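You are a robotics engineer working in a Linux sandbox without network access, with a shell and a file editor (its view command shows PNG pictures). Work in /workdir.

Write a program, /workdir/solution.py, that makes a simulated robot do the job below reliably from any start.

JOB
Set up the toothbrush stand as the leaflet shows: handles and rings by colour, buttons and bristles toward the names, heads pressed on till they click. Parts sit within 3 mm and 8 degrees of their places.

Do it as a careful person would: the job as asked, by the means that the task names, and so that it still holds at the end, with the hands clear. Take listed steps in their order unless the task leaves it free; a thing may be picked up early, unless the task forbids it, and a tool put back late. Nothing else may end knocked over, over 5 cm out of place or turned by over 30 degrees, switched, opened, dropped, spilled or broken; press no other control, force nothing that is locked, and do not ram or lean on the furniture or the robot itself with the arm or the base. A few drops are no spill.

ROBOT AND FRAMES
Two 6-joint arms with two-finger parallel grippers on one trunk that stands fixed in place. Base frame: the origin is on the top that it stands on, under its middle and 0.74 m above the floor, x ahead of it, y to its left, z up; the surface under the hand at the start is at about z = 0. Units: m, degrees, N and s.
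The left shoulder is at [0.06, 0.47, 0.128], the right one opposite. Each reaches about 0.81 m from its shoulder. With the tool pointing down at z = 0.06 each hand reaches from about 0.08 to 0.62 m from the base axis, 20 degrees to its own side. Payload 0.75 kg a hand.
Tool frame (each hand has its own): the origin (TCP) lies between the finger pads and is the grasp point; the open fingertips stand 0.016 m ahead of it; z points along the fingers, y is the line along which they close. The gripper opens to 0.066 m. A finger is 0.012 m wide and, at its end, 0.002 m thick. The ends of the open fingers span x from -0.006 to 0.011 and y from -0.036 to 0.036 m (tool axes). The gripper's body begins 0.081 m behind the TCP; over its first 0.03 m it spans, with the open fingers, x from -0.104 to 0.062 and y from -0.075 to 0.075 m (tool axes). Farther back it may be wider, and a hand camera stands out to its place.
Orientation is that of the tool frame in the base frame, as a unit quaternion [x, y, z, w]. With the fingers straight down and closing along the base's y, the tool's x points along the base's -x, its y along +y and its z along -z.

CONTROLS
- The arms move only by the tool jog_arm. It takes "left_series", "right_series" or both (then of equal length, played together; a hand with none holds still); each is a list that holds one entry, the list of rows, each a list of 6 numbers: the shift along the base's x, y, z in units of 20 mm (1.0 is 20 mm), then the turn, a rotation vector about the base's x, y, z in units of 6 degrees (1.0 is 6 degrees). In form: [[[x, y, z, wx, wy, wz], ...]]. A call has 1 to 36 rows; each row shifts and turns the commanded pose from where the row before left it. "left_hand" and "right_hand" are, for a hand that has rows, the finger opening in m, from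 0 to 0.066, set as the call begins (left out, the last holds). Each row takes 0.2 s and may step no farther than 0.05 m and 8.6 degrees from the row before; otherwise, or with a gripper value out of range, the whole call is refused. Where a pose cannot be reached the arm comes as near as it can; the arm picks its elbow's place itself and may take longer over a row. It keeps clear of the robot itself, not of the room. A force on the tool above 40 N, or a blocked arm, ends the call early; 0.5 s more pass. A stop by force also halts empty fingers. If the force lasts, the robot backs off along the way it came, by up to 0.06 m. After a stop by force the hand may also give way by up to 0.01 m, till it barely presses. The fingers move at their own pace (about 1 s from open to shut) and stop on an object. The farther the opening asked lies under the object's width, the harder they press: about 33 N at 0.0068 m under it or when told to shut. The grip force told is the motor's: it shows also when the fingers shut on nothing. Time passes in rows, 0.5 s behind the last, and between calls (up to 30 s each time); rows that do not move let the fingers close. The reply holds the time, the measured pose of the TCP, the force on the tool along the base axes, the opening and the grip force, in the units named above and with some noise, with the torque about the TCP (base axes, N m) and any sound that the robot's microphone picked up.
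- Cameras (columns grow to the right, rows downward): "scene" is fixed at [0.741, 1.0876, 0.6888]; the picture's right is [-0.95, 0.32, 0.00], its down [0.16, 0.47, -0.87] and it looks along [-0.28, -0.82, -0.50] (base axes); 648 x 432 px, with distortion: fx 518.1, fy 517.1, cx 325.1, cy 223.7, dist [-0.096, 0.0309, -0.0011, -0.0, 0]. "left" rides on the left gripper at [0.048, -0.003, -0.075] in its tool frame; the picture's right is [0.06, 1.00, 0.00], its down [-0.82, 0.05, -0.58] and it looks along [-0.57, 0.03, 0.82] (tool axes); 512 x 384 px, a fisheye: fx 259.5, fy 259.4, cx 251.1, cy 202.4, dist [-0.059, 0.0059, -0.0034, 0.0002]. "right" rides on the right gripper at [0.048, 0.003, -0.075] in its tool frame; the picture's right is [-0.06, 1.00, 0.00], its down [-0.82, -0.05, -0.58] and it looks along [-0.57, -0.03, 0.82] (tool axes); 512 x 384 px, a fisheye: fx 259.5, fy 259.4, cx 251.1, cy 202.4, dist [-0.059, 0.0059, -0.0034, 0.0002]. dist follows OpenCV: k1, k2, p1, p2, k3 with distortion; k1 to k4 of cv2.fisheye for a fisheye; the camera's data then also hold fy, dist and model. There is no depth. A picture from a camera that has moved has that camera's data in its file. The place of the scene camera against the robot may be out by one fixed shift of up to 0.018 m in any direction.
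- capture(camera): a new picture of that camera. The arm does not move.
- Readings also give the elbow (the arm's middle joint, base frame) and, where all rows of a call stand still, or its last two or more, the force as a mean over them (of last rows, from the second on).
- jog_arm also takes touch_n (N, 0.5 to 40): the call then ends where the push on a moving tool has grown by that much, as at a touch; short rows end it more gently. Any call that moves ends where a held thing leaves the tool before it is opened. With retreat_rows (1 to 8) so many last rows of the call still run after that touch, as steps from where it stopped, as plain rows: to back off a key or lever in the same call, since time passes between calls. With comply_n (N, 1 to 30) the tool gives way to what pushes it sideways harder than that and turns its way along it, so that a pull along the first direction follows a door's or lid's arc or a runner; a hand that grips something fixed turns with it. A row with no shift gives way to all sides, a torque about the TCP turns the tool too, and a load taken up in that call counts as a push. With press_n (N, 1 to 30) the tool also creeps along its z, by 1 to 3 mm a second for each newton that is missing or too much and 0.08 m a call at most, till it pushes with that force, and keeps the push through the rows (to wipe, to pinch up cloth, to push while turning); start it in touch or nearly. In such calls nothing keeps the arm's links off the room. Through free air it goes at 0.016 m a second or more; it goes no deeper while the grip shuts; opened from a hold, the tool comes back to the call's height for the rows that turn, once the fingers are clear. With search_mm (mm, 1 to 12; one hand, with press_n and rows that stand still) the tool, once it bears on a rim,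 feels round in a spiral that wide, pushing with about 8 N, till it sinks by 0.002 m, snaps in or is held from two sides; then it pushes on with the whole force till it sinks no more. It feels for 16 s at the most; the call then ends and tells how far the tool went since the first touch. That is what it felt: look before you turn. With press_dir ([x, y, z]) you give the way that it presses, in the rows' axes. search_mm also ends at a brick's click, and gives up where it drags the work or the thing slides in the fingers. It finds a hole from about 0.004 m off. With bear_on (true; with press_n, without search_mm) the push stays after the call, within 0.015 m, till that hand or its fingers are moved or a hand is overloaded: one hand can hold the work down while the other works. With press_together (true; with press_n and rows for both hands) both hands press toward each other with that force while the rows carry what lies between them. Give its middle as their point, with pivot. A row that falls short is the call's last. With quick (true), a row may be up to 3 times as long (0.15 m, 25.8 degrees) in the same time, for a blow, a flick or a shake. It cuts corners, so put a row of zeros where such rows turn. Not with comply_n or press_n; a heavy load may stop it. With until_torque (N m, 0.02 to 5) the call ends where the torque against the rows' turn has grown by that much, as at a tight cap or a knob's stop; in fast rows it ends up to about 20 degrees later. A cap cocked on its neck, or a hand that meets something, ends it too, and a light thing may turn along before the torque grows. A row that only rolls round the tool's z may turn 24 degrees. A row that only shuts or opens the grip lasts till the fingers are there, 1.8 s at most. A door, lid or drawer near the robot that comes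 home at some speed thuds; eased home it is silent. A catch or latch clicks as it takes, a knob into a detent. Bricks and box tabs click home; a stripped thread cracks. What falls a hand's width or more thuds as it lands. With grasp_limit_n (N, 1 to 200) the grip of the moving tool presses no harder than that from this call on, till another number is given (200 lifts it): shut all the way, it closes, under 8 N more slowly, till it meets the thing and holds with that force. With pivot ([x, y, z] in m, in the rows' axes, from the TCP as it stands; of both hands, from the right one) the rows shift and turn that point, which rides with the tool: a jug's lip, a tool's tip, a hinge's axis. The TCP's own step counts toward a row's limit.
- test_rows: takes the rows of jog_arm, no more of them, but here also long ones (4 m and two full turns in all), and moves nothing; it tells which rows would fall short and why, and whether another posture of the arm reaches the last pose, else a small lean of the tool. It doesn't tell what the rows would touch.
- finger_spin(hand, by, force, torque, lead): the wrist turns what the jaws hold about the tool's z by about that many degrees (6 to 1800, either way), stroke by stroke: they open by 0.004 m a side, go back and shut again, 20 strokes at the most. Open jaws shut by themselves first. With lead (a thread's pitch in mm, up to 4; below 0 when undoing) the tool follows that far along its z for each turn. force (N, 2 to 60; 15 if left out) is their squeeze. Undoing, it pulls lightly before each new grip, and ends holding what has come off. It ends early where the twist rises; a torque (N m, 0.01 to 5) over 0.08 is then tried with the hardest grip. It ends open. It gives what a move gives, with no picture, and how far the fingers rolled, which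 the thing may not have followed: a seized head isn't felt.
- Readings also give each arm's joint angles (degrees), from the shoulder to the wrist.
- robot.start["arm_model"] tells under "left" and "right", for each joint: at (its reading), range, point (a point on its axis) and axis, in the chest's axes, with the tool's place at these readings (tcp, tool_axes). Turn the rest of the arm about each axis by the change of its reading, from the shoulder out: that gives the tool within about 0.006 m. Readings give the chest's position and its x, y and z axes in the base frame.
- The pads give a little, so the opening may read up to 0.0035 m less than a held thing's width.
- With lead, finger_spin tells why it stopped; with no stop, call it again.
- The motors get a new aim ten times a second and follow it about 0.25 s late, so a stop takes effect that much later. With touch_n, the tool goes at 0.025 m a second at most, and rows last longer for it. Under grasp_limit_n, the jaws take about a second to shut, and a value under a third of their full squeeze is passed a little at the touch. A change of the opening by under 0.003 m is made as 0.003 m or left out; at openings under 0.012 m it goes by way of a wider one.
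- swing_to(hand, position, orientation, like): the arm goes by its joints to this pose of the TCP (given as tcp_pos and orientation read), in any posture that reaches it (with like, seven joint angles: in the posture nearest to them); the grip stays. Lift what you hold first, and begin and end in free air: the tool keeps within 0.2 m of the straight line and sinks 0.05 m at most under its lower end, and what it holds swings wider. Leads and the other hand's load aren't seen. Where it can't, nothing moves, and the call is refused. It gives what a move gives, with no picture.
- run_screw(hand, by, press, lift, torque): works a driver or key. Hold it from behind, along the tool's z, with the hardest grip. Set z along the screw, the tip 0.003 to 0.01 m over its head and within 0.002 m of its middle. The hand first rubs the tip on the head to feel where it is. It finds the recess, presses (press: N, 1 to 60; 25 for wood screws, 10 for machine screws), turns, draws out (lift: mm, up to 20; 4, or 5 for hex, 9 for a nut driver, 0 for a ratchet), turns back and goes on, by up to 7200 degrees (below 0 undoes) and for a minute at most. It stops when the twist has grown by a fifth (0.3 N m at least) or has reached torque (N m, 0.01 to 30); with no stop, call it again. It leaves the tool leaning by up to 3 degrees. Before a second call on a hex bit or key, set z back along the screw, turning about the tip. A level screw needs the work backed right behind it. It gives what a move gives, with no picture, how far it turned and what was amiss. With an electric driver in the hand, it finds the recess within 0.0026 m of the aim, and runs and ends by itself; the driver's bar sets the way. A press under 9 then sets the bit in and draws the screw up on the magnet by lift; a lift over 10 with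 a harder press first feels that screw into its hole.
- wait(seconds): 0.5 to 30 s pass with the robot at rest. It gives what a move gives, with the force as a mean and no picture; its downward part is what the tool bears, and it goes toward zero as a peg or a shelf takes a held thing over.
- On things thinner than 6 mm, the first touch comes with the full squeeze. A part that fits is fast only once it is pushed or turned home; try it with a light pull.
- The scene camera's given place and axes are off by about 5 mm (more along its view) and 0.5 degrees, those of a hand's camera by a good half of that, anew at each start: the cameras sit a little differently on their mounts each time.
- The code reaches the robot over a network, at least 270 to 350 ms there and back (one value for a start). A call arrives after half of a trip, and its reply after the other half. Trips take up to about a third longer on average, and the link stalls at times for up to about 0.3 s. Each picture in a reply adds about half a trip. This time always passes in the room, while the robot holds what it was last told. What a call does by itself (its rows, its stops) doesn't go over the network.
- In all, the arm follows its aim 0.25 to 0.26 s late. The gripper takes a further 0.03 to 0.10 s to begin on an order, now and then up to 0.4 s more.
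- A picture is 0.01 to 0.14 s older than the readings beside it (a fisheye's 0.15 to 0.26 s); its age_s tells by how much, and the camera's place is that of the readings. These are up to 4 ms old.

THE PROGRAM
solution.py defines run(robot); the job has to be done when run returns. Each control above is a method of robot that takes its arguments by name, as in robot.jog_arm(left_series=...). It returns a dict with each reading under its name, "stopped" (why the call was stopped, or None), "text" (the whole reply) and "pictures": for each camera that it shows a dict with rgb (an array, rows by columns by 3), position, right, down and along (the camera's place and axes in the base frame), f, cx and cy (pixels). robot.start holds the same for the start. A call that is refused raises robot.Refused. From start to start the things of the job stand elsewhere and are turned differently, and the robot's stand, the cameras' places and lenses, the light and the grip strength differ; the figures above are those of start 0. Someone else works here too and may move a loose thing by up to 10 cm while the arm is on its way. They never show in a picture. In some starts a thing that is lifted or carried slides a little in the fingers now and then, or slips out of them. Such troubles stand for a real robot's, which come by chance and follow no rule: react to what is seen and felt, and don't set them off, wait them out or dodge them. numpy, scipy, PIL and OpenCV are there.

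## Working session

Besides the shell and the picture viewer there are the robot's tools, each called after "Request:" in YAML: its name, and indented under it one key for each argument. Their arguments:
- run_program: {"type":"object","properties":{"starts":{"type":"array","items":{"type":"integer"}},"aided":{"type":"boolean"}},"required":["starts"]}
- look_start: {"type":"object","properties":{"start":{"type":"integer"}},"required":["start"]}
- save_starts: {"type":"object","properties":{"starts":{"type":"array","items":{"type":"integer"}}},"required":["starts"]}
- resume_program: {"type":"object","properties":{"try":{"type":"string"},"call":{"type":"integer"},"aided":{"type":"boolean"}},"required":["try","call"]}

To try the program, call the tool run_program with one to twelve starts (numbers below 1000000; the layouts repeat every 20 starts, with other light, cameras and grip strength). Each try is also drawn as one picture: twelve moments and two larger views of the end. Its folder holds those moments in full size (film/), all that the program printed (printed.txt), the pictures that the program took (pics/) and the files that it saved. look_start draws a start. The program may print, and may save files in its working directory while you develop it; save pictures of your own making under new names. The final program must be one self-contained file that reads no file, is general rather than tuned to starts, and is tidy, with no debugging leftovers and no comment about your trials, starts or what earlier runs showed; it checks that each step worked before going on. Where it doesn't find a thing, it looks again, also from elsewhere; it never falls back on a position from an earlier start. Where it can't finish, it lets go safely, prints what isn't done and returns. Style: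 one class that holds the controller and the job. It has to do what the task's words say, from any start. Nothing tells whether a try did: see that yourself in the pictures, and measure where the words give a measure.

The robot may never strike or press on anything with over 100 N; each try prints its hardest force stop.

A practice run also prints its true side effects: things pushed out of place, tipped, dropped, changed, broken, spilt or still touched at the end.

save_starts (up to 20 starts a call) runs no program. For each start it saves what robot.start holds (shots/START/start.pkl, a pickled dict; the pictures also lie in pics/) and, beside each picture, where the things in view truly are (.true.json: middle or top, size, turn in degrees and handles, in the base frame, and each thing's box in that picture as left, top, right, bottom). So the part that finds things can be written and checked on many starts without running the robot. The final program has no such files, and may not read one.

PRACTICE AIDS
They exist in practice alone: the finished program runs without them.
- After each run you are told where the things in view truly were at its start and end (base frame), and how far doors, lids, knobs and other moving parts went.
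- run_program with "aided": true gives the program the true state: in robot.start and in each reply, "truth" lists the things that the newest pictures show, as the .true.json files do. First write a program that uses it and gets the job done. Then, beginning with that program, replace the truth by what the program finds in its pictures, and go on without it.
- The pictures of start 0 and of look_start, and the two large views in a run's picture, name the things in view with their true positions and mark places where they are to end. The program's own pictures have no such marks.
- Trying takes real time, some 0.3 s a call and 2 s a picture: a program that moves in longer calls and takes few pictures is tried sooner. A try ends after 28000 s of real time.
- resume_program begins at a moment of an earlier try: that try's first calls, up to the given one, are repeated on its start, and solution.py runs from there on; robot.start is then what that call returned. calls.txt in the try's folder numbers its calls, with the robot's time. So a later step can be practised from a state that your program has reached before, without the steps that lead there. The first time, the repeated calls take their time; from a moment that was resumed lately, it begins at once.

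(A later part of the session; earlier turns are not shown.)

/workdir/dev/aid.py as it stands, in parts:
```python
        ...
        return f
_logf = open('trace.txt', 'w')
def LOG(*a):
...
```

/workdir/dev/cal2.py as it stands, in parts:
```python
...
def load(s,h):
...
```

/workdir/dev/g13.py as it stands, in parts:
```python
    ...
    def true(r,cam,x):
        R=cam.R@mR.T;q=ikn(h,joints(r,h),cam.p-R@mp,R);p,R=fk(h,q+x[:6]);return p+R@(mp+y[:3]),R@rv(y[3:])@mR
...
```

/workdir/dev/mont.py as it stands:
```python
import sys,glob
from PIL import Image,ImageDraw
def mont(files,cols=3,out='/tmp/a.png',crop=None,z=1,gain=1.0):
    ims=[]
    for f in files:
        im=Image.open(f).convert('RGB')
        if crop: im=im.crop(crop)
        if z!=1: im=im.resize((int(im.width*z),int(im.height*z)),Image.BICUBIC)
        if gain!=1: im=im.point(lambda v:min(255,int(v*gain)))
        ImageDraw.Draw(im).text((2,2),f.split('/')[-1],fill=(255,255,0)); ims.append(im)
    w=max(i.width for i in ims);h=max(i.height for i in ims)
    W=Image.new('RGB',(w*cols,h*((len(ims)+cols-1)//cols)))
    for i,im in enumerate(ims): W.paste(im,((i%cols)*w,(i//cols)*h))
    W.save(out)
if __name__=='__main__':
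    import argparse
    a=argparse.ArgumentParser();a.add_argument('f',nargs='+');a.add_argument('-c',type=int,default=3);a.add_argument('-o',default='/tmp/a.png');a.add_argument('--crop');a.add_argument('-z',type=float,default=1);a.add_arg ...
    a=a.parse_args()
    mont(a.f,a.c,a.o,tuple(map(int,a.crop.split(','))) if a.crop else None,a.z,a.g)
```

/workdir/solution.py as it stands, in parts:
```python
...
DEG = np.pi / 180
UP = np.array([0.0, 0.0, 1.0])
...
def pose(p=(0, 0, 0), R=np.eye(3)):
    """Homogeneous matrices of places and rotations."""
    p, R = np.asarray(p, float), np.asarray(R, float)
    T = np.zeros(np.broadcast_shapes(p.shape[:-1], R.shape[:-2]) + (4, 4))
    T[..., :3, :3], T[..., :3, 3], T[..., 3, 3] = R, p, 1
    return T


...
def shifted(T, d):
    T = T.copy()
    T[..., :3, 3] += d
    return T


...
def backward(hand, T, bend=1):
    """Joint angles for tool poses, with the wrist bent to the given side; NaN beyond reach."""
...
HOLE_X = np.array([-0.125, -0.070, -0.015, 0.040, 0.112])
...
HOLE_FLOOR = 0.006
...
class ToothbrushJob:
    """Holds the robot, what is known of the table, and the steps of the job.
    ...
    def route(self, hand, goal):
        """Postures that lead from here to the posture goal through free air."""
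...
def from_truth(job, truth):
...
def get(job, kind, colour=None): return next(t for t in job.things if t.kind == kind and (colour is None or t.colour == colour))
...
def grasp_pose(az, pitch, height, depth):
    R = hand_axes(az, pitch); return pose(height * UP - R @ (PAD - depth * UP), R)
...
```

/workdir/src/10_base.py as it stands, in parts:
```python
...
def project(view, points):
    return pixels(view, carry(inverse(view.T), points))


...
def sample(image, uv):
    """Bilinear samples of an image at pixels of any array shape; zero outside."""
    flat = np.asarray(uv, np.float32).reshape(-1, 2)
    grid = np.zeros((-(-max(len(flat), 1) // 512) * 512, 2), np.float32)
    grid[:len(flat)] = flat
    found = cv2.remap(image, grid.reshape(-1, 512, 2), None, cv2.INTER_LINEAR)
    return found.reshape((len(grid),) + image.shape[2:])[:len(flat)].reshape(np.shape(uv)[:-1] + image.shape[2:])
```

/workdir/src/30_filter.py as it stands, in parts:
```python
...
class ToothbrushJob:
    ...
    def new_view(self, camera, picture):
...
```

```bash
cd /workdir && cat runs/006_start11/trace.txt | cut -c1-260; ls runs/006_start11 runs/006_start11/pics | head -60
```

```text
fingers True [ 0.0019  0.0007 -0.0046 -0.006   0.0006 -0.0052]
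stand left 292 0.99 [-6.1675 -5.5499  5.8735 -1.5669  1.5864  2.1505] 3
stand left 265 1.0 [ 1.0648  0.4781 -0.6706 -0.147   0.0273  0.2841] 3
stand left 290 1.0 [-1.6492 -0.1441  0.2704  0.0399  0.0953  0.0574] 4
stand left 266 1.0 [ 0.0187  0.0513 -0.5825 -0.2438  0.1846  0.0167] 6
stand left 274 1.0 [-0.239   0.5407  0.2527  0.0397 -0.0834 -0.0728] 2
left [-0.2829  0.8031 -0.5589  1.7408  0.9727  1.7069] [ 0.0019  0.0006 -0.0046 -0.0065  0.0005 -0.0055]
chosen yellow handle (np.int64(45), 0, np.float64(0.022160927622763227))
19 down miss [ 0.5 -0.  -1.1 -0.  -0.   0.2] F [-0.6, -1.2, 3.3] w 0.0499 0.1
24 settled miss [-0.   0.4 -0.4  0.3  0.1 -0. ] F [-1.1, 4.7, -1.1] w 0.0499 0.1
26 shut miss [ 0.   0.  -0.4  0.2  0.  -0.2] F [-0.7, 2.3, 0.5] w 0.0269 32.8
[([0.119, 0.25, 0.08], -92.0, 1, [0.006, 0.155])]
28 lift 0.005 miss [-0.4  0.5 -1.2 -0.   0.1 -0.3] F [-1.1, 0.4, -5.5] w 0.0269 33.2
29 lift 0.01 miss [ 0.3  0.5 -1.3  0.2 -0.   0.3] F [0.7, 0.1, -6.0] w 0.0269 33.1
30 lift 0.02 miss [-0.   0.5 -1.4  0.   0.3  0.1] F [0.8, 0.2, -5.8] w 0.0269 33.2
31 lift 0.04 miss [-0.   0.5 -1.7  0.   0.2  0.1] F [0.3, 0.3, -6.4] w 0.0269 33.1
[([0.118, 0.25, 0.119], -92.0, 2, [0.045, 0.194])] [0.1171 0.2502 0.0451]
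stand left 199 1.0 [-0.1196  0.7433  0.2185  0.1346 -0.0129 -0.0157] 2
40 hover miss [ 0.8 -0.9  0.4 -0.2 -0.   0.1] F [-2.4, 15.6, -4.5] w 0.0269 33.0
stand left 190 0.99 [-0.1527  0.1542  0.174   0.0146 -0.0158 -0.0093] 1
46 hover miss [ 0.2  0.1  0.2  0.  -0.2 -0. ] F [-3.5, 14.2, -4.1] w 0.0269 33.1
stand left 189 0.99 [ 0.0688 -0.0795 -0.0198 -0.0159 -0.0389  0.0073] 0
[([0.167, -0.057, 0.11], -96.0, 1, [0.036, 0.184])] [ 0.1675 -0.056   0.0342] [ 0.1668 -0.0563  0.006 ]
48 lower 0.025 miss [-0.5 -0.8  0.7  0.1  0.2 -0.1] F [2.1, -12.7, 0.9] w 0.0269 33.3
49 lower 0.022 miss [-0.5 -0.9  0.1 -0.1  0.2 -0.1] F [3.1, -17.4, 1.8] w 0.0269 32.6
50 lower 0.019 miss [-0.5 -0.9  3.  -0.2  0.1 -0.1] F [2.6, -15.7, 3.3] w 0.0269 33.1
stand left 184 1.0 [ 0.115   0.1195  0.1022  0.0168 -0.0262  0.0057] 0
[([0.166, -0.059, 0.104], -96.0, 1, [0.03, 0.178])] [ 0.1664 -0.0575  0.0282]
52 lower 0.014 miss [-0.4 -1.2  7.9 -0.6  0.1 -0.1] F [3.1, -13.9, 5.8] w 0.0269 33.3
53 lower 0.008 miss [ 0.8 -3.  14.2 -1.5 -0.1 -0. ] F [1.0, -6.2, 15.6] w 0.0269 32.7
54 lower 0.003 miss [ 0.7 -3.3 19.3 -2.  -0.4  0.2] F [1.0, -4.5, 17.2] w 0.0266 32.9
55 lower 0 miss [ 0.9 -4.7 22.3 -2.4 -0.5  0.2] F [1.5, -1.4, 18.9] w 0.0266 32.9
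56 lower -0.003 miss [ 0.7 -6.  25.  -2.9 -0.6  0.1] F [0.9, -5.1, 23.2] w 0.0266 33.3
stand left 185 0.99 [-0.2775 -0.1484  0.0236 -0.016   0.0134 -0.0563] 1
[([0.168, -0.064, 0.104], -95.0, 1, [0.03, 0.179])] [ 0.1688 -0.0671  0.0281]
stand left 213 1.0 [ 0.1854  0.3892  0.1188  0.0682 -0.0479  0.0498] 1
[([0.275, -0.007, 0.013], 4.0, 91, [-0.007, 0.033])] [ 0.1668 -0.0563  0.006 ]
chosen blue handle (np.int64(15), 30, np.float64(0.04512129856672105))
   TEXT 63 ['the left upper arm leant on something, up to 34 N', 'hardest press of base, trunk or arm so far: 33 N', 'stopped in row 6 (left hand): the arm was blocked (upper arm on something outside); the commanded pose is now the measured one']
Traceback (most recent call last):
  File "solution.py", line 1030, in run
    pick(job, hh, th, G, .05, hover=.06)
    ~~~~^^^^^^^^^^^^^^^^^^^^^^^^^^^^^^^^
  File "solution.py", line 1002, in pick
    job.travel(h, shifted(T, hover * UP)); job.settle(h, shifted(T, hover * UP), tries=2); snap(job, h, 'above ' + thing.name, False)
    ~~~~~~~~~~^^^^^^^^^^^^^^^^^^^^^^^^^^^
  File "solution.py", line 905, in travel
    self.go_to_posture(hand, goal)
    ~~~~~~~~~~~~~~~~~~^^^^^^^^^^^^
  File "solution.py", line 910, in go_to_posture
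    self.follow(hand, path[keep], rest=3)
    ~~~~~~~~~~~^^^^^^^^^^^^^^^^^^^^^^^^^^
  File "solution.py", line 868, in follow
    raise Setback(f'the {hand} arm was stopped: {self.reading["stopped"]}')
<run_path>.Setback: the left arm was stopped: stopped in row 6 (left hand): the arm was blocked (upper arm on something outside); the commanded pose is now the measured one

runs/006_start11:
calls.txt
film
film.png
log.pkl
pics
printed.txt
solution.py
trace.txt

runs/006_start11/pics:
000_left.json
000_left.png
000_right.json
000_right.png
000_scene.json
000_scene.png
004_scene.json
004_scene.png
005_left.json
005_left.png
008_left.json
008_left.png
010_left.json
010_left.png
013_left.json
013_left.png
016_left.json
016_left.png
018_left.json
018_left.png
024_left.json
024_left.png
033_left.json
033_left.png
035_left.json
035_left.png
042_left.json
042_left.png
046_left.json
046_left.png
053_left.json
053_left.png
061_left.json
061_left.png
066_left.json
066_left.png
074_left.json
074_left.png
078_left.json
078_left.png
```

View /workdir/runs/006_start11/film.png

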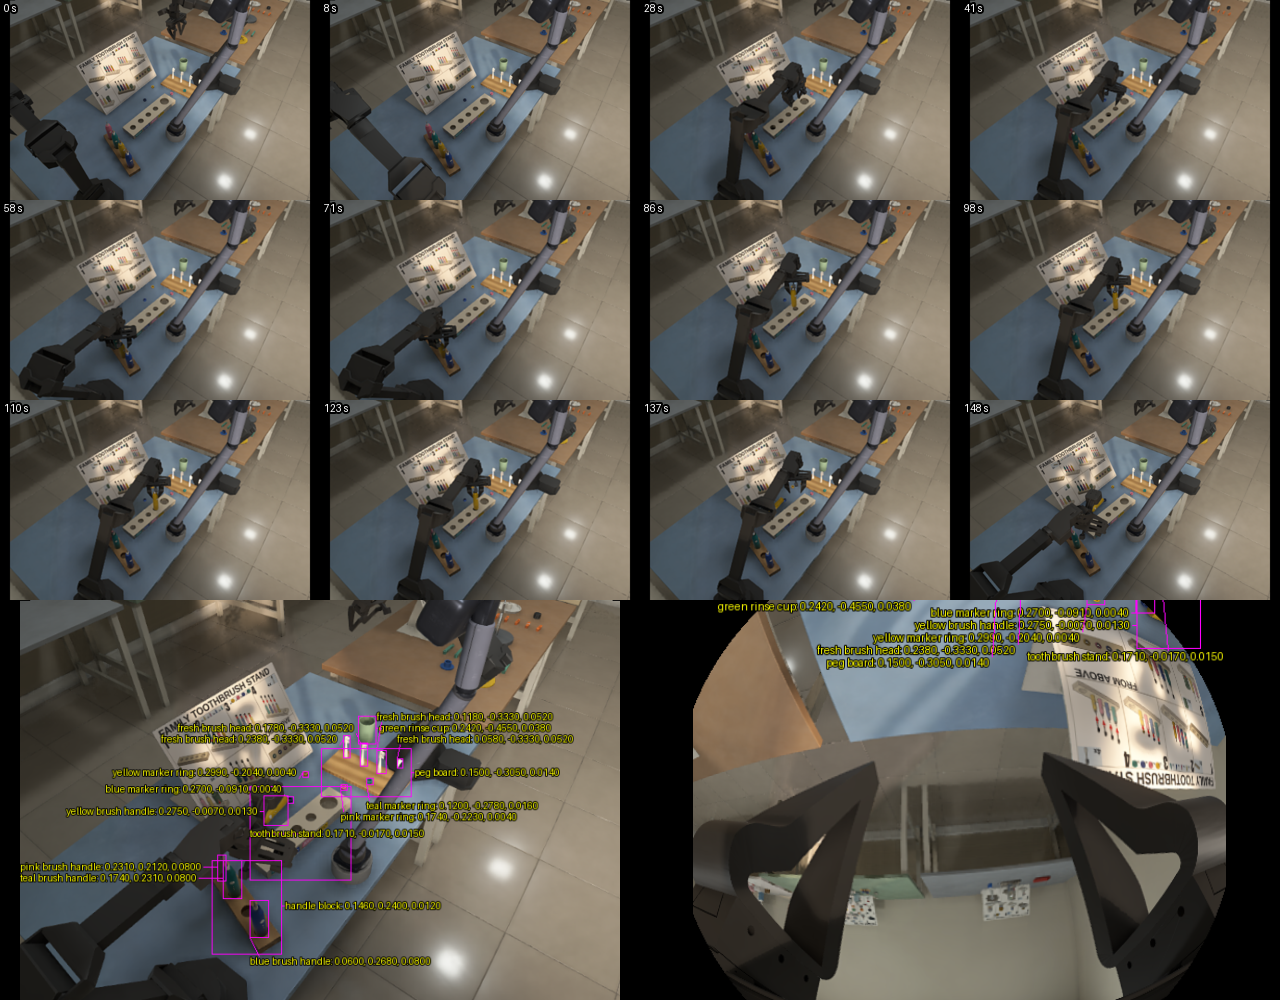

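```bash
cd /workdir && tail -8 runs/006_start11/calls.txt | cut -c1-1500; python3 dev/mont.py runs/006_start11/pics/0{24,33,35,42,46,53,61,66,74}_left.png -c 3 -o /tmp/m.png
```

```text
56 127.2 s jog_arm
57 127.5 s capture
58 130.2 s jog_arm
59 134.6 s jog_arm
60 135.0 s capture
61 137.3 s jog_arm
62 145.5 s jog_arm
63 147.5 s jog_arm
```

View /tmp/m.png

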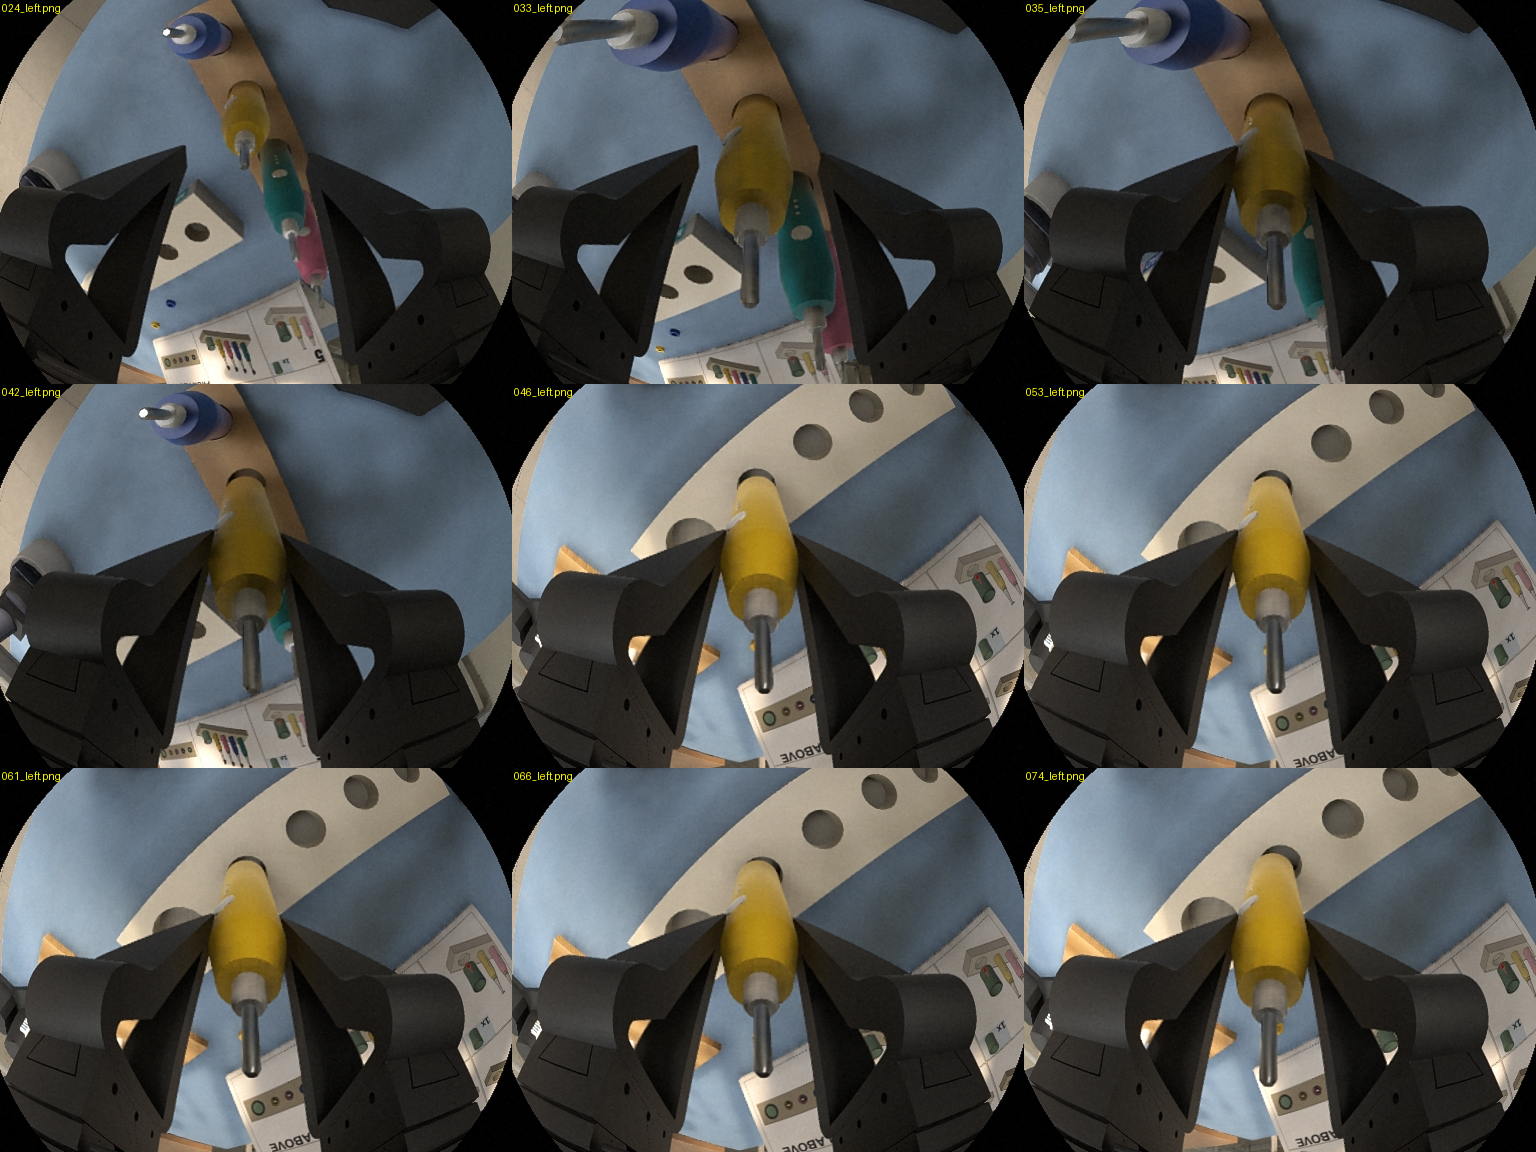

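```bash
cd /workdir && cat runs/006_start11/calls.txt | head -5; ls runs/006_start11/film; cat > /tmp/a.py <<'E'
import os,sys,pickle,json
os.chdir('/tmp'); sys.path.insert(0,'/workdir')
from solution import *
s=pickle.load(open('/workdir/shots/11/start.pkl','rb'))
class R: start=s; Refused=Exception
job=ToothbrushJob(R); from_truth(job,json.load(open('/workdir/shots/11/pics/000_scene.true.json'))['things'])
sh=pickle.load(open('/workdir/runs/006_start11/log.pkl','rb'))['shots']
q=backward('left',sh[-1]['tool']); print(q/DEG)
job.arms['left'].q=q; job.arms['left'].opening=.05
job.arms['right'].q=np.array([0, -35, 95, 0, 90, 0]) * DEG
st=get(job,'stand'); get(job,'handle','yellow').T=st.T @ pose([HOLE_X[3], 0, HOLE_FLOOR])
th=get(job,'handle','blue')
G=grasp_pose(15*DEG,30*DEG,.088,.004)
goal=backward('left',shifted(th.T@G,.06*UP)); print(goal/DEG)
p=job.route('left',goal); print((p[::4]/DEG).round())
print(s['arm_model']['left'])
E
python3 /tmp/a.py
```

```text
1 4.0 s jog_arm
2 7.2 s jog_arm
3 7.5 s capture
4 8.0 s capture
5 16.3 s jog_arm
00_0s.png
01_8s.png
02_28s.png
03_41s.png
04_58s.png
05_71s.png
06_86s.png
07_98s.png
08_110s.png
09_123s.png
10_137s.png
11_148s.png
[-78.4871  43.7068  35.3524   0.1866 101.2917 -27.5895]
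[-96.1467 -51.7834 145.9385   7.2385  56.6145 -14.5566]
[[-78.  43.  34.   0. 103. -28.]
 [-79.  39.  33.   0. 108. -27.]
 [-79.  35.  38.   1. 105. -27.]
 [-80.  31.  43.   1. 103. -26.]
 [-81.  27.  48.   1. 101. -26.]
 [-82.  23.  53.   2.  99. -25.]
 [-83.  19.  58.   2.  96. -25.]
 [-83.  15.  63.   2.  94. -24.]
 [-84.  11.  68.   2.  92. -23.]
 [-85.   7.  73.   3.  90. -23.]
 [-86.   3.  78.   3.  87. -22.]
 [-86.  -1.  83.   3.  85. -22.]
 [-87.  -5.  88.   4.  83. -21.]
 [-88.  -9.  93.   4.  80. -21.]
 [-89. -13.  98.   4.  78. -20.]
 [-90. -17. 103.   5.  76. -19.]
 [-90. -21. 108.   5.  74. -19.]
 [-91. -25. 113.   5.  71. -18.]
 [-92. -30. 118.   6.  69. -18.]
 [-93. -34. 123.   6.  67. -17.]
 [-93. -38. 128.   6.  65. -17.]
 [-94. -42. 133.   6.  62. -16.]
 [-95. -46. 138.   7.  60. -15.]
 [-96. -50. 143.   7.  58. -15.]]
{'at': [0.37, -3.39, 0.0, 86.78, -0.16, 97.81, 0.3], 'range': [[-175.0, 175.0], [-104.0, 70.0], [0.0, 0.0], [2.0, 178.0], [-175.0, 175.0], [-105.0, 126.0], [-175.0, 175.0]], 'point': [[0.06, 0.47, -0.048], [0.06, 0.47, 0.0], [0.06, 0.47, 0.0], [0.1017, 0.4697, 0.303], [0.3004, 0.4685, 0.326], [0.3997, 0.4678, 0.3376], [0.3975, 0.4681, 0.2328]], 'axis': [[0.0, 0.0, -1.0], [0.0064, 1.0, 0.0], [0.0, 0.0, 0.0], [0.0064, 1.0, 0.0], [-0.9933, 0.0064, -0.1151], [0.0061, 1.0, 0.0027], [0.021, -0.0029, 0.9998]], 'slides': [False, False, False, False, False, False, False], 'tcp': [0.3956, 0.4684, 0.1379], 'tool_axes': [[-0.9998, 0.0, 0.0202], [0.0, 1.0, 0.0029], [-0.0202, 0.0029, -0.9998]]}
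```

```bash
cd /workdir && ls runs/006_start11/film/* | tail -3
```

```text
runs/006_start11/film/09_123s.png
runs/006_start11/film/10_137s.png
runs/006_start11/film/11_148s.png
```

View /workdir/runs/006_start11/film/11_148s.png

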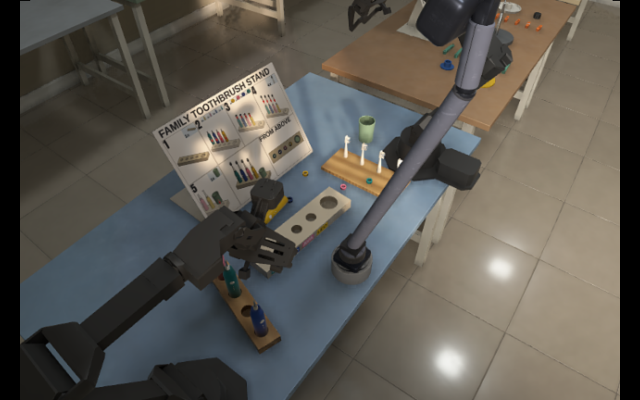

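```bash
cd /workdir && cp solution.py /tmp/sol_keep.py && cat > solution.py <<'E'
def run(robot):
    print(robot.start['text'])
E
```

```text
(no output)
```

Request:
resume_program:
  try: "runs/006_start11"
  call: 62
  aided: true

```text
start 11: the program ran to its end; ended at 146 s after 0 calls; force stops 0; side effects: none; picture: runs/007_start11/film.png
truly, at the start (base frame, m): toothbrush stand middle [0.171, -0.017, 0.015], turned -96.0 degrees; teal brush handle middle [0.174, 0.231, 0.08], turned -122.0 degrees; teal marker ring middle [0.12, -0.278, 0.016], turned -90.0 degrees; blue brush handle middle [0.06, 0.268, 0.08], turned -99.0 degrees; blue marker ring middle [0.27, -0.091, 0.004], turned -166.0 degrees; pink brush handle middle [0.231, 0.212, 0.08], turned -114.0 degrees; pink marker ring middle [0.174, -0.223, 0.004], turned -54.0 degrees; yellow brush handle middle [0.117, 0.25, 0.08], turned -92.0 degrees; yellow marker ring middle [0.299, -0.204, 0.004], turned 170.0 degrees; green rinse cup middle [0.242, -0.455, 0.038], turned 162.0 degrees; fresh brush head middle [0.058, -0.333, 0.052], turned -90.0 degrees; fresh brush head middle [0.118, -0.333, 0.052], turned -90.0 degrees; fresh brush head middle [0.178, -0.333, 0.052], turned -90.0 degrees; fresh brush head middle [0.238, -0.333, 0.052], turned -90.0 degrees; peg board middle [0.15, -0.305, 0.014], turned -90.0 degrees; leaflet middle [0.451, -0.096, 0.133], turned -93.0 degrees
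truly, at the end (base frame, m): toothbrush stand middle [0.171, -0.017, 0.015], turned -96.0 degrees; teal brush handle middle [0.174, 0.231, 0.08], turned -122.0 degrees; teal marker ring middle [0.12, -0.278, 0.016], turned -90.0 degrees; blue brush handle middle [0.06, 0.268, 0.08], turned -99.0 degrees; blue marker ring middle [0.27, -0.091, 0.004], turned -166.0 degrees; pink brush handle middle [0.231, 0.212, 0.08], turned -114.0 degrees; pink marker ring middle [0.174, -0.223, 0.004], turned -54.0 degrees; yellow brush handle middle [0.275, -0.007, 0.013], turned 4.0 degrees; yellow marker ring middle [0.299, -0.204, 0.004], turned 170.0 degrees; green rinse cup middle [0.242, -0.455, 0.038], turned 162.0 degrees; fresh brush head middle [0.058, -0.333, 0.052], turned -90.0 degrees; fresh brush head middle [0.118, -0.333, 0.052], turned -90.0 degrees; fresh brush head middle [0.178, -0.333, 0.052], turned -90.0 degrees; fresh brush head middle [0.238, -0.333, 0.052], turned -90.0 degrees; handle block middle [0.146, 0.24, 0.012], turned -108.0 degrees; peg board middle [0.15, -0.305, 0.014], turned -90.0 degrees
clock: 145.5
left_tcp_pos: [0.0661, 0.1744, 0.2558]
left_orientation: [0.57, 0.797, -0.146, 0.135]
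left_ft_force: [0.7, -5.3, 3.9]
left_ft_torque: [0.12, 0.03, -0.01]
left_gripper_width: 0.0497
left_finger_force: 0.1
left_joint angles: [91.0, -26.5, 0.0, 113.3, -3.3, 70.6, 20.2]
left_elbow: [0.061, 0.5509, 0.4231]
right_tcp_pos: [0.2971, -0.4704, 0.3853]
right_orientation: [-0.003, 0.964, 0.001, 0.266]
right_ft_force: [0.4, 2.1, -2.6]
right_ft_torque: [0.01, 0.09, -0.08]
right_gripper_width: 0.066
right_finger_force: 0.1
right_joint angles: [-0.5, -35.4, 0.0, 95.5, 0.4, 89.1, -0.8]
right_elbow: [-0.065, -0.4689, 0.407]
left joints allow a turn about the tool's z of: [190.0, -150.0]
chest position: [0.0001, 0.0001, 0.128]
chest axes: [[1.0, 0.0, 0.0], [0.0, 1.0, 0.0], [0.0, 0.0, 1.0]]
```

```bash
cd /workdir && cp /tmp/sol_keep.py solution.py; python3 - <<'E'
import pickle,numpy as np
for i in range(20):
    s=pickle.load(open(f'/workdir/shots/{i}/start.pkl','rb'))
    p=s['pictures']['scene']; print(i,np.round(p['position'],2),np.round(p['along'],2))
E
cat > solution.py <<'E'
def run(robot):
    print(robot.start['text'])
E
```

```text
0 [0.74 1.09 0.69] [-0.28 -0.82 -0.5 ]
1 [-0.24 -0.58  0.69] [ 0.42  0.63 -0.65]
2 [0.5  0.71 0.6 ] [-0.36 -0.76 -0.55]
3 [-0.41  0.54  0.87] [ 0.46 -0.61 -0.64]
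4 [0.59 0.72 0.43] [-0.48 -0.81 -0.33]
5 [ 1.03 -0.43  0.74] [-0.55  0.52 -0.65]
6 [0.5  0.71 1.12] [-0.23 -0.56 -0.79]
7 [-0.3  -0.41  0.95] [ 0.46  0.4  -0.79]
8 [-0.42  0.55  0.83] [ 0.52 -0.61 -0.6 ]
9 [0.78 0.46 0.82] [-0.39 -0.56 -0.73]
10 [1.14 0.98 1.12] [-0.51 -0.54 -0.67]
11 [-0.3   0.53  0.91] [ 0.4  -0.55 -0.74]
12 [-0.5  -0.83  0.79] [ 0.49  0.68 -0.55]
13 [0.78 0.61 0.78] [-0.29 -0.66 -0.69]
14 [0.74 0.56 0.83] [-0.23 -0.63 -0.74]
15 [-0.41 -0.35  0.97] [ 0.45  0.29 -0.84]
16 [-0.4  -0.48  0.86] [ 0.51  0.46 -0.73]
17 [0.83 0.71 0.83] [-0.38 -0.65 -0.66]
18 [1.01 0.7  1.16] [-0.36 -0.53 -0.77]
19 [ 0.87 -0.4   0.96] [-0.4   0.41 -0.82]
```

Request:
resume_program:
  try: "runs/006_start11"
  call: 63
  aided: true

```text
start 11: the program ran to its end; ended at 148 s after 0 calls; force stops 0; side effects: none; picture: runs/008_start11/film.png
truly, at the start (base frame, m): toothbrush stand middle [0.171, -0.017, 0.015], turned -96.0 degrees; teal brush handle middle [0.174, 0.231, 0.08], turned -122.0 degrees; teal marker ring middle [0.12, -0.278, 0.016], turned -90.0 degrees; blue brush handle middle [0.06, 0.268, 0.08], turned -99.0 degrees; blue marker ring middle [0.27, -0.091, 0.004], turned -166.0 degrees; pink brush handle middle [0.231, 0.212, 0.08], turned -114.0 degrees; pink marker ring middle [0.174, -0.223, 0.004], turned -54.0 degrees; yellow brush handle middle [0.117, 0.25, 0.08], turned -92.0 degrees; yellow marker ring middle [0.299, -0.204, 0.004], turned 170.0 degrees; green rinse cup middle [0.242, -0.455, 0.038], turned 162.0 degrees; fresh brush head middle [0.058, -0.333, 0.052], turned -90.0 degrees; fresh brush head middle [0.118, -0.333, 0.052], turned -90.0 degrees; fresh brush head middle [0.178, -0.333,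 0.052], turned -90.0 degrees; fresh brush head middle [0.238, -0.333, 0.052], turned -90.0 degrees; peg board middle [0.15, -0.305, 0.014], turned -90.0 degrees; leaflet middle [0.451, -0.096, 0.133], turned -93.0 degrees
truly, at the end (base frame, m): toothbrush stand middle [0.171, -0.017, 0.015], turned -96.0 degrees; teal brush handle middle [0.174, 0.231, 0.08], turned -122.0 degrees; teal marker ring middle [0.12, -0.278, 0.016], turned -90.0 degrees; blue brush handle middle [0.06, 0.268, 0.08], turned -99.0 degrees; blue marker ring middle [0.27, -0.091, 0.004], turned -166.0 degrees; pink brush handle middle [0.231, 0.212, 0.08], turned -114.0 degrees; pink marker ring middle [0.174, -0.223, 0.004], turned -54.0 degrees; yellow brush handle middle [0.275, -0.007, 0.013], turned 4.0 degrees; yellow marker ring middle [0.299, -0.204, 0.004], turned 170.0 degrees; green rinse cup middle [0.242, -0.455, 0.038], turned 162.0 degrees; fresh brush head middle [0.058, -0.333, 0.052], turned -90.0 degrees; fresh brush head middle [0.118, -0.333, 0.052], turned -90.0 degrees; fresh brush head middle [0.178, -0.333, 0.052], turned -90.0 degrees; fresh brush head middle [0.238, -0.333, 0.052], turned -90.0 degrees; handle block middle [0.146, 0.24, 0.012], turned -108.0 degrees; peg board middle [0.15, -0.305, 0.014], turned -90.0 degrees
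clock: 147.5
left_tcp_pos: [0.0612, 0.2071, 0.2303]
left_orientation: [0.589, 0.78, -0.155, 0.147]
left_ft_force: [-0.5, 0.6, -2.5]
left_ft_torque: [0.13, -0.08, 0.0]
left_gripper_width: 0.0497
left_finger_force: 0.1
left_joint angles: [92.6, -34.2, 0.0, 123.8, -4.1, 66.1, 19.2]
left_elbow: [0.065, 0.5889, 0.4101]
right_tcp_pos: [0.2971, -0.4707, 0.3852]
right_orientation: [-0.003, 0.964, 0.0, 0.266]
right_ft_force: [-0.3, -0.3, 0.0]
right_ft_torque: [0.06, -0.05, 0.05]
right_gripper_width: 0.066
right_finger_force: 0.1
right_joint angles: [-0.5, -35.4, 0.0, 95.5, 0.4, 89.1, -0.8]
right_elbow: [-0.065, -0.4689, 0.407]
left joints allow a turn about the tool's z of: [190.0, -150.0]
the left upper arm leant on something, up to 34 N
chest position: [0.0001, 0.0001, 0.128]
chest axes: [[1.0, 0.0, 0.0], [0.0, 1.0, 0.0], [0.0, 0.0, 1.0]]
hardest press of base, trunk or arm so far: 33 N
stops so far: 1
stopped in row 6 (left hand): the arm was blocked (upper arm on something outside); the commanded pose is now the measured one
```

```bash
cd /workdir && cp /tmp/sol_keep.py solution.py; python3 dev/mont.py shots/{1,7,12,16,11,3}/pics/000_scene.png -c 2 -o /tmp/m.png; python3 dev/mont.py runs/006_start11/pics/0{00,05,08,10,13,16,18,24,78}_left.png -c 3 -o /tmp/m2.png
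```

```text
(no output)
```

View /tmp/m.png

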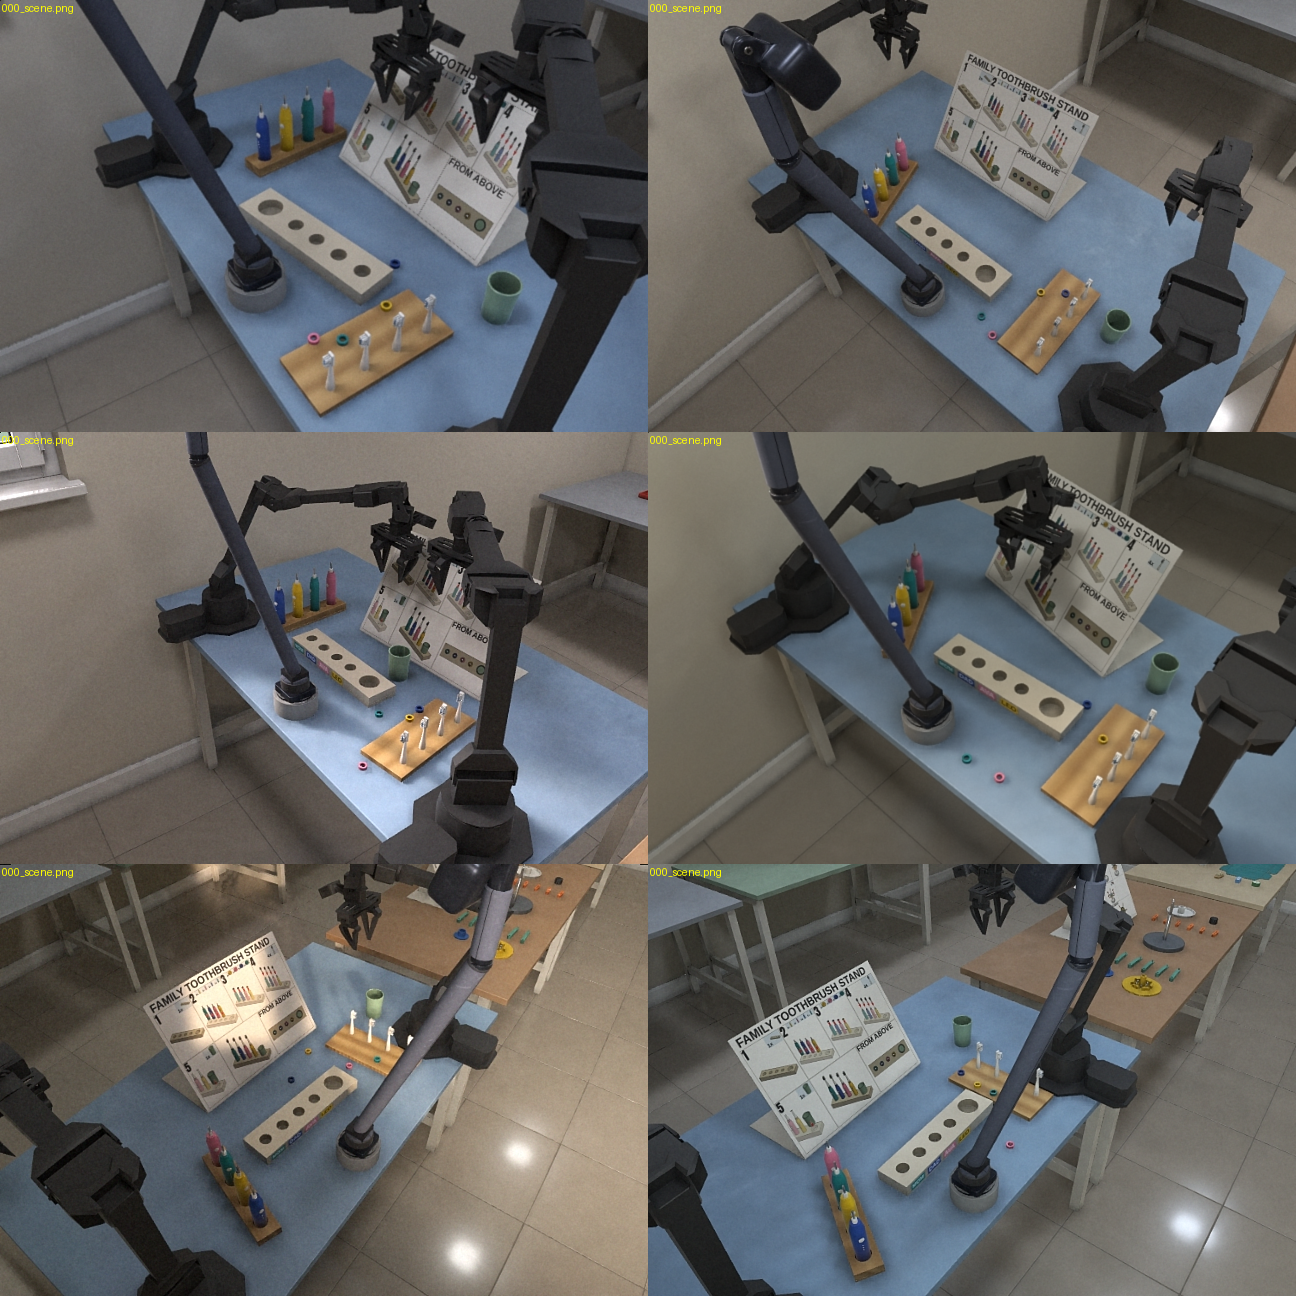

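View /tmp/m2.png

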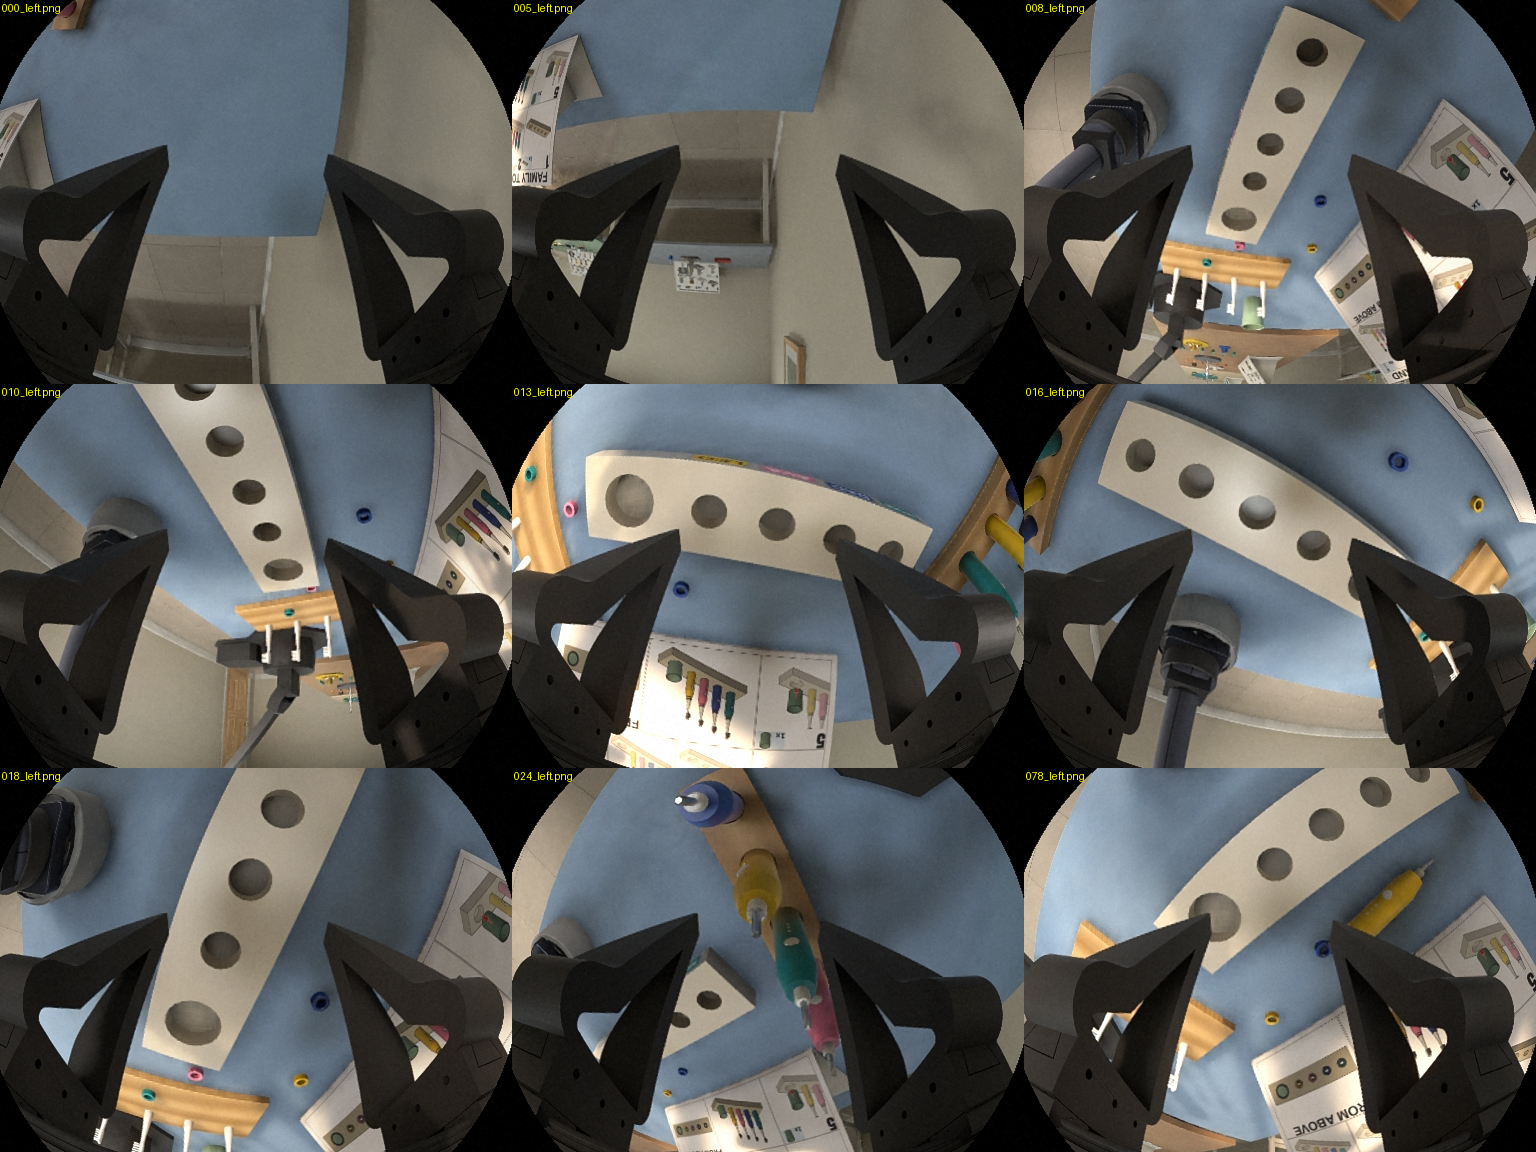

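```bash
cd /workdir && cat > dev/lib.py <<'E'
import os,sys,pickle,json,glob,time
import numpy as np
_src=''.join(open(f).read() for f in sorted(glob.glob('/workdir/src/*.py')))+open('/workdir/dev/aid.py').read().replace("open('trace.txt', 'w')","sys.stdout")
open('/tmp/_sol.py','w').write(_src)
exec(compile(_src,'/tmp/_sol.py','exec'))
def start_of(i): return pickle.load(open(f'/workdir/shots/{i}/start.pkl','rb'))
def truth_of(i,cams=('scene','left','right')):
    out=[]
    for c in cams:
        for t in json.load(open(f'/workdir/shots/{i}/pics/000_{c}.true.json'))['things']:
            if not any(t['name']==o['name'] and t['centre']==o['centre'] for o in out): out.append(t)
    return out
def job_of(i):
    class R: start=start_of(i); Refused=Exception
    return ToothbrushJob(R)
def save(path,img): cv2.imwrite(path,np.clip(img,0,255).astype(np.uint8)[...,::-1])
def tile(ims,c):
    h=max(i.shape[0] for i in ims); w=max(i.shape[1] for i in ims)
    ims=[np.pad(i,((0,h-i.shape[0]),(0,w-i.shape[1]),(0,0))) for i in ims]
    ims+= [np.zeros_like(ims[0])]*(-len(ims)%c)
    return np.vstack([np.hstack(ims[k:k+c]) for k in range(0,len(ims),c)])
def label(im,s):
    im=np.ascontiguousarray(np.clip(im,0,255).astype(np.uint8)); cv2.putText(im,str(s),(3,13),0,.45,(255,255,0),1,cv2.LINE_AA); return im
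E
cat > /tmp/a.py <<'E'
exec(open('/workdir/dev/lib.py').read())
ims=[]
for i in range(20):
    job=job_of(i); v=job.new_view('scene',job.robot.start['pictures']['scene'])
    xs=np.arange(.85,-.55,-.005); ys=np.arange(.95,-.95,-.005)
    P=np.stack(np.broadcast_arrays(xs[:,None],ys[None],0.),-1)
    im=sample(v.image,project(v,P))
    im=np.ascontiguousarray(im.astype(np.uint8))
    for y in (-.7,-.6,.6,.7): im[::4,int((.95-y)/.005)]=(255,0,0)
    for y in (-.47,0,.47): cv2.circle(im,(int((.95-y)/.005),int((.85-.06*(y!=0))/.005)),3,(0,255,0),-1)
    ims.append(label(im,i))
save('/tmp/m.png',tile(ims,4))
E
python3 /tmp/a.py
```

```text
(no output)
```

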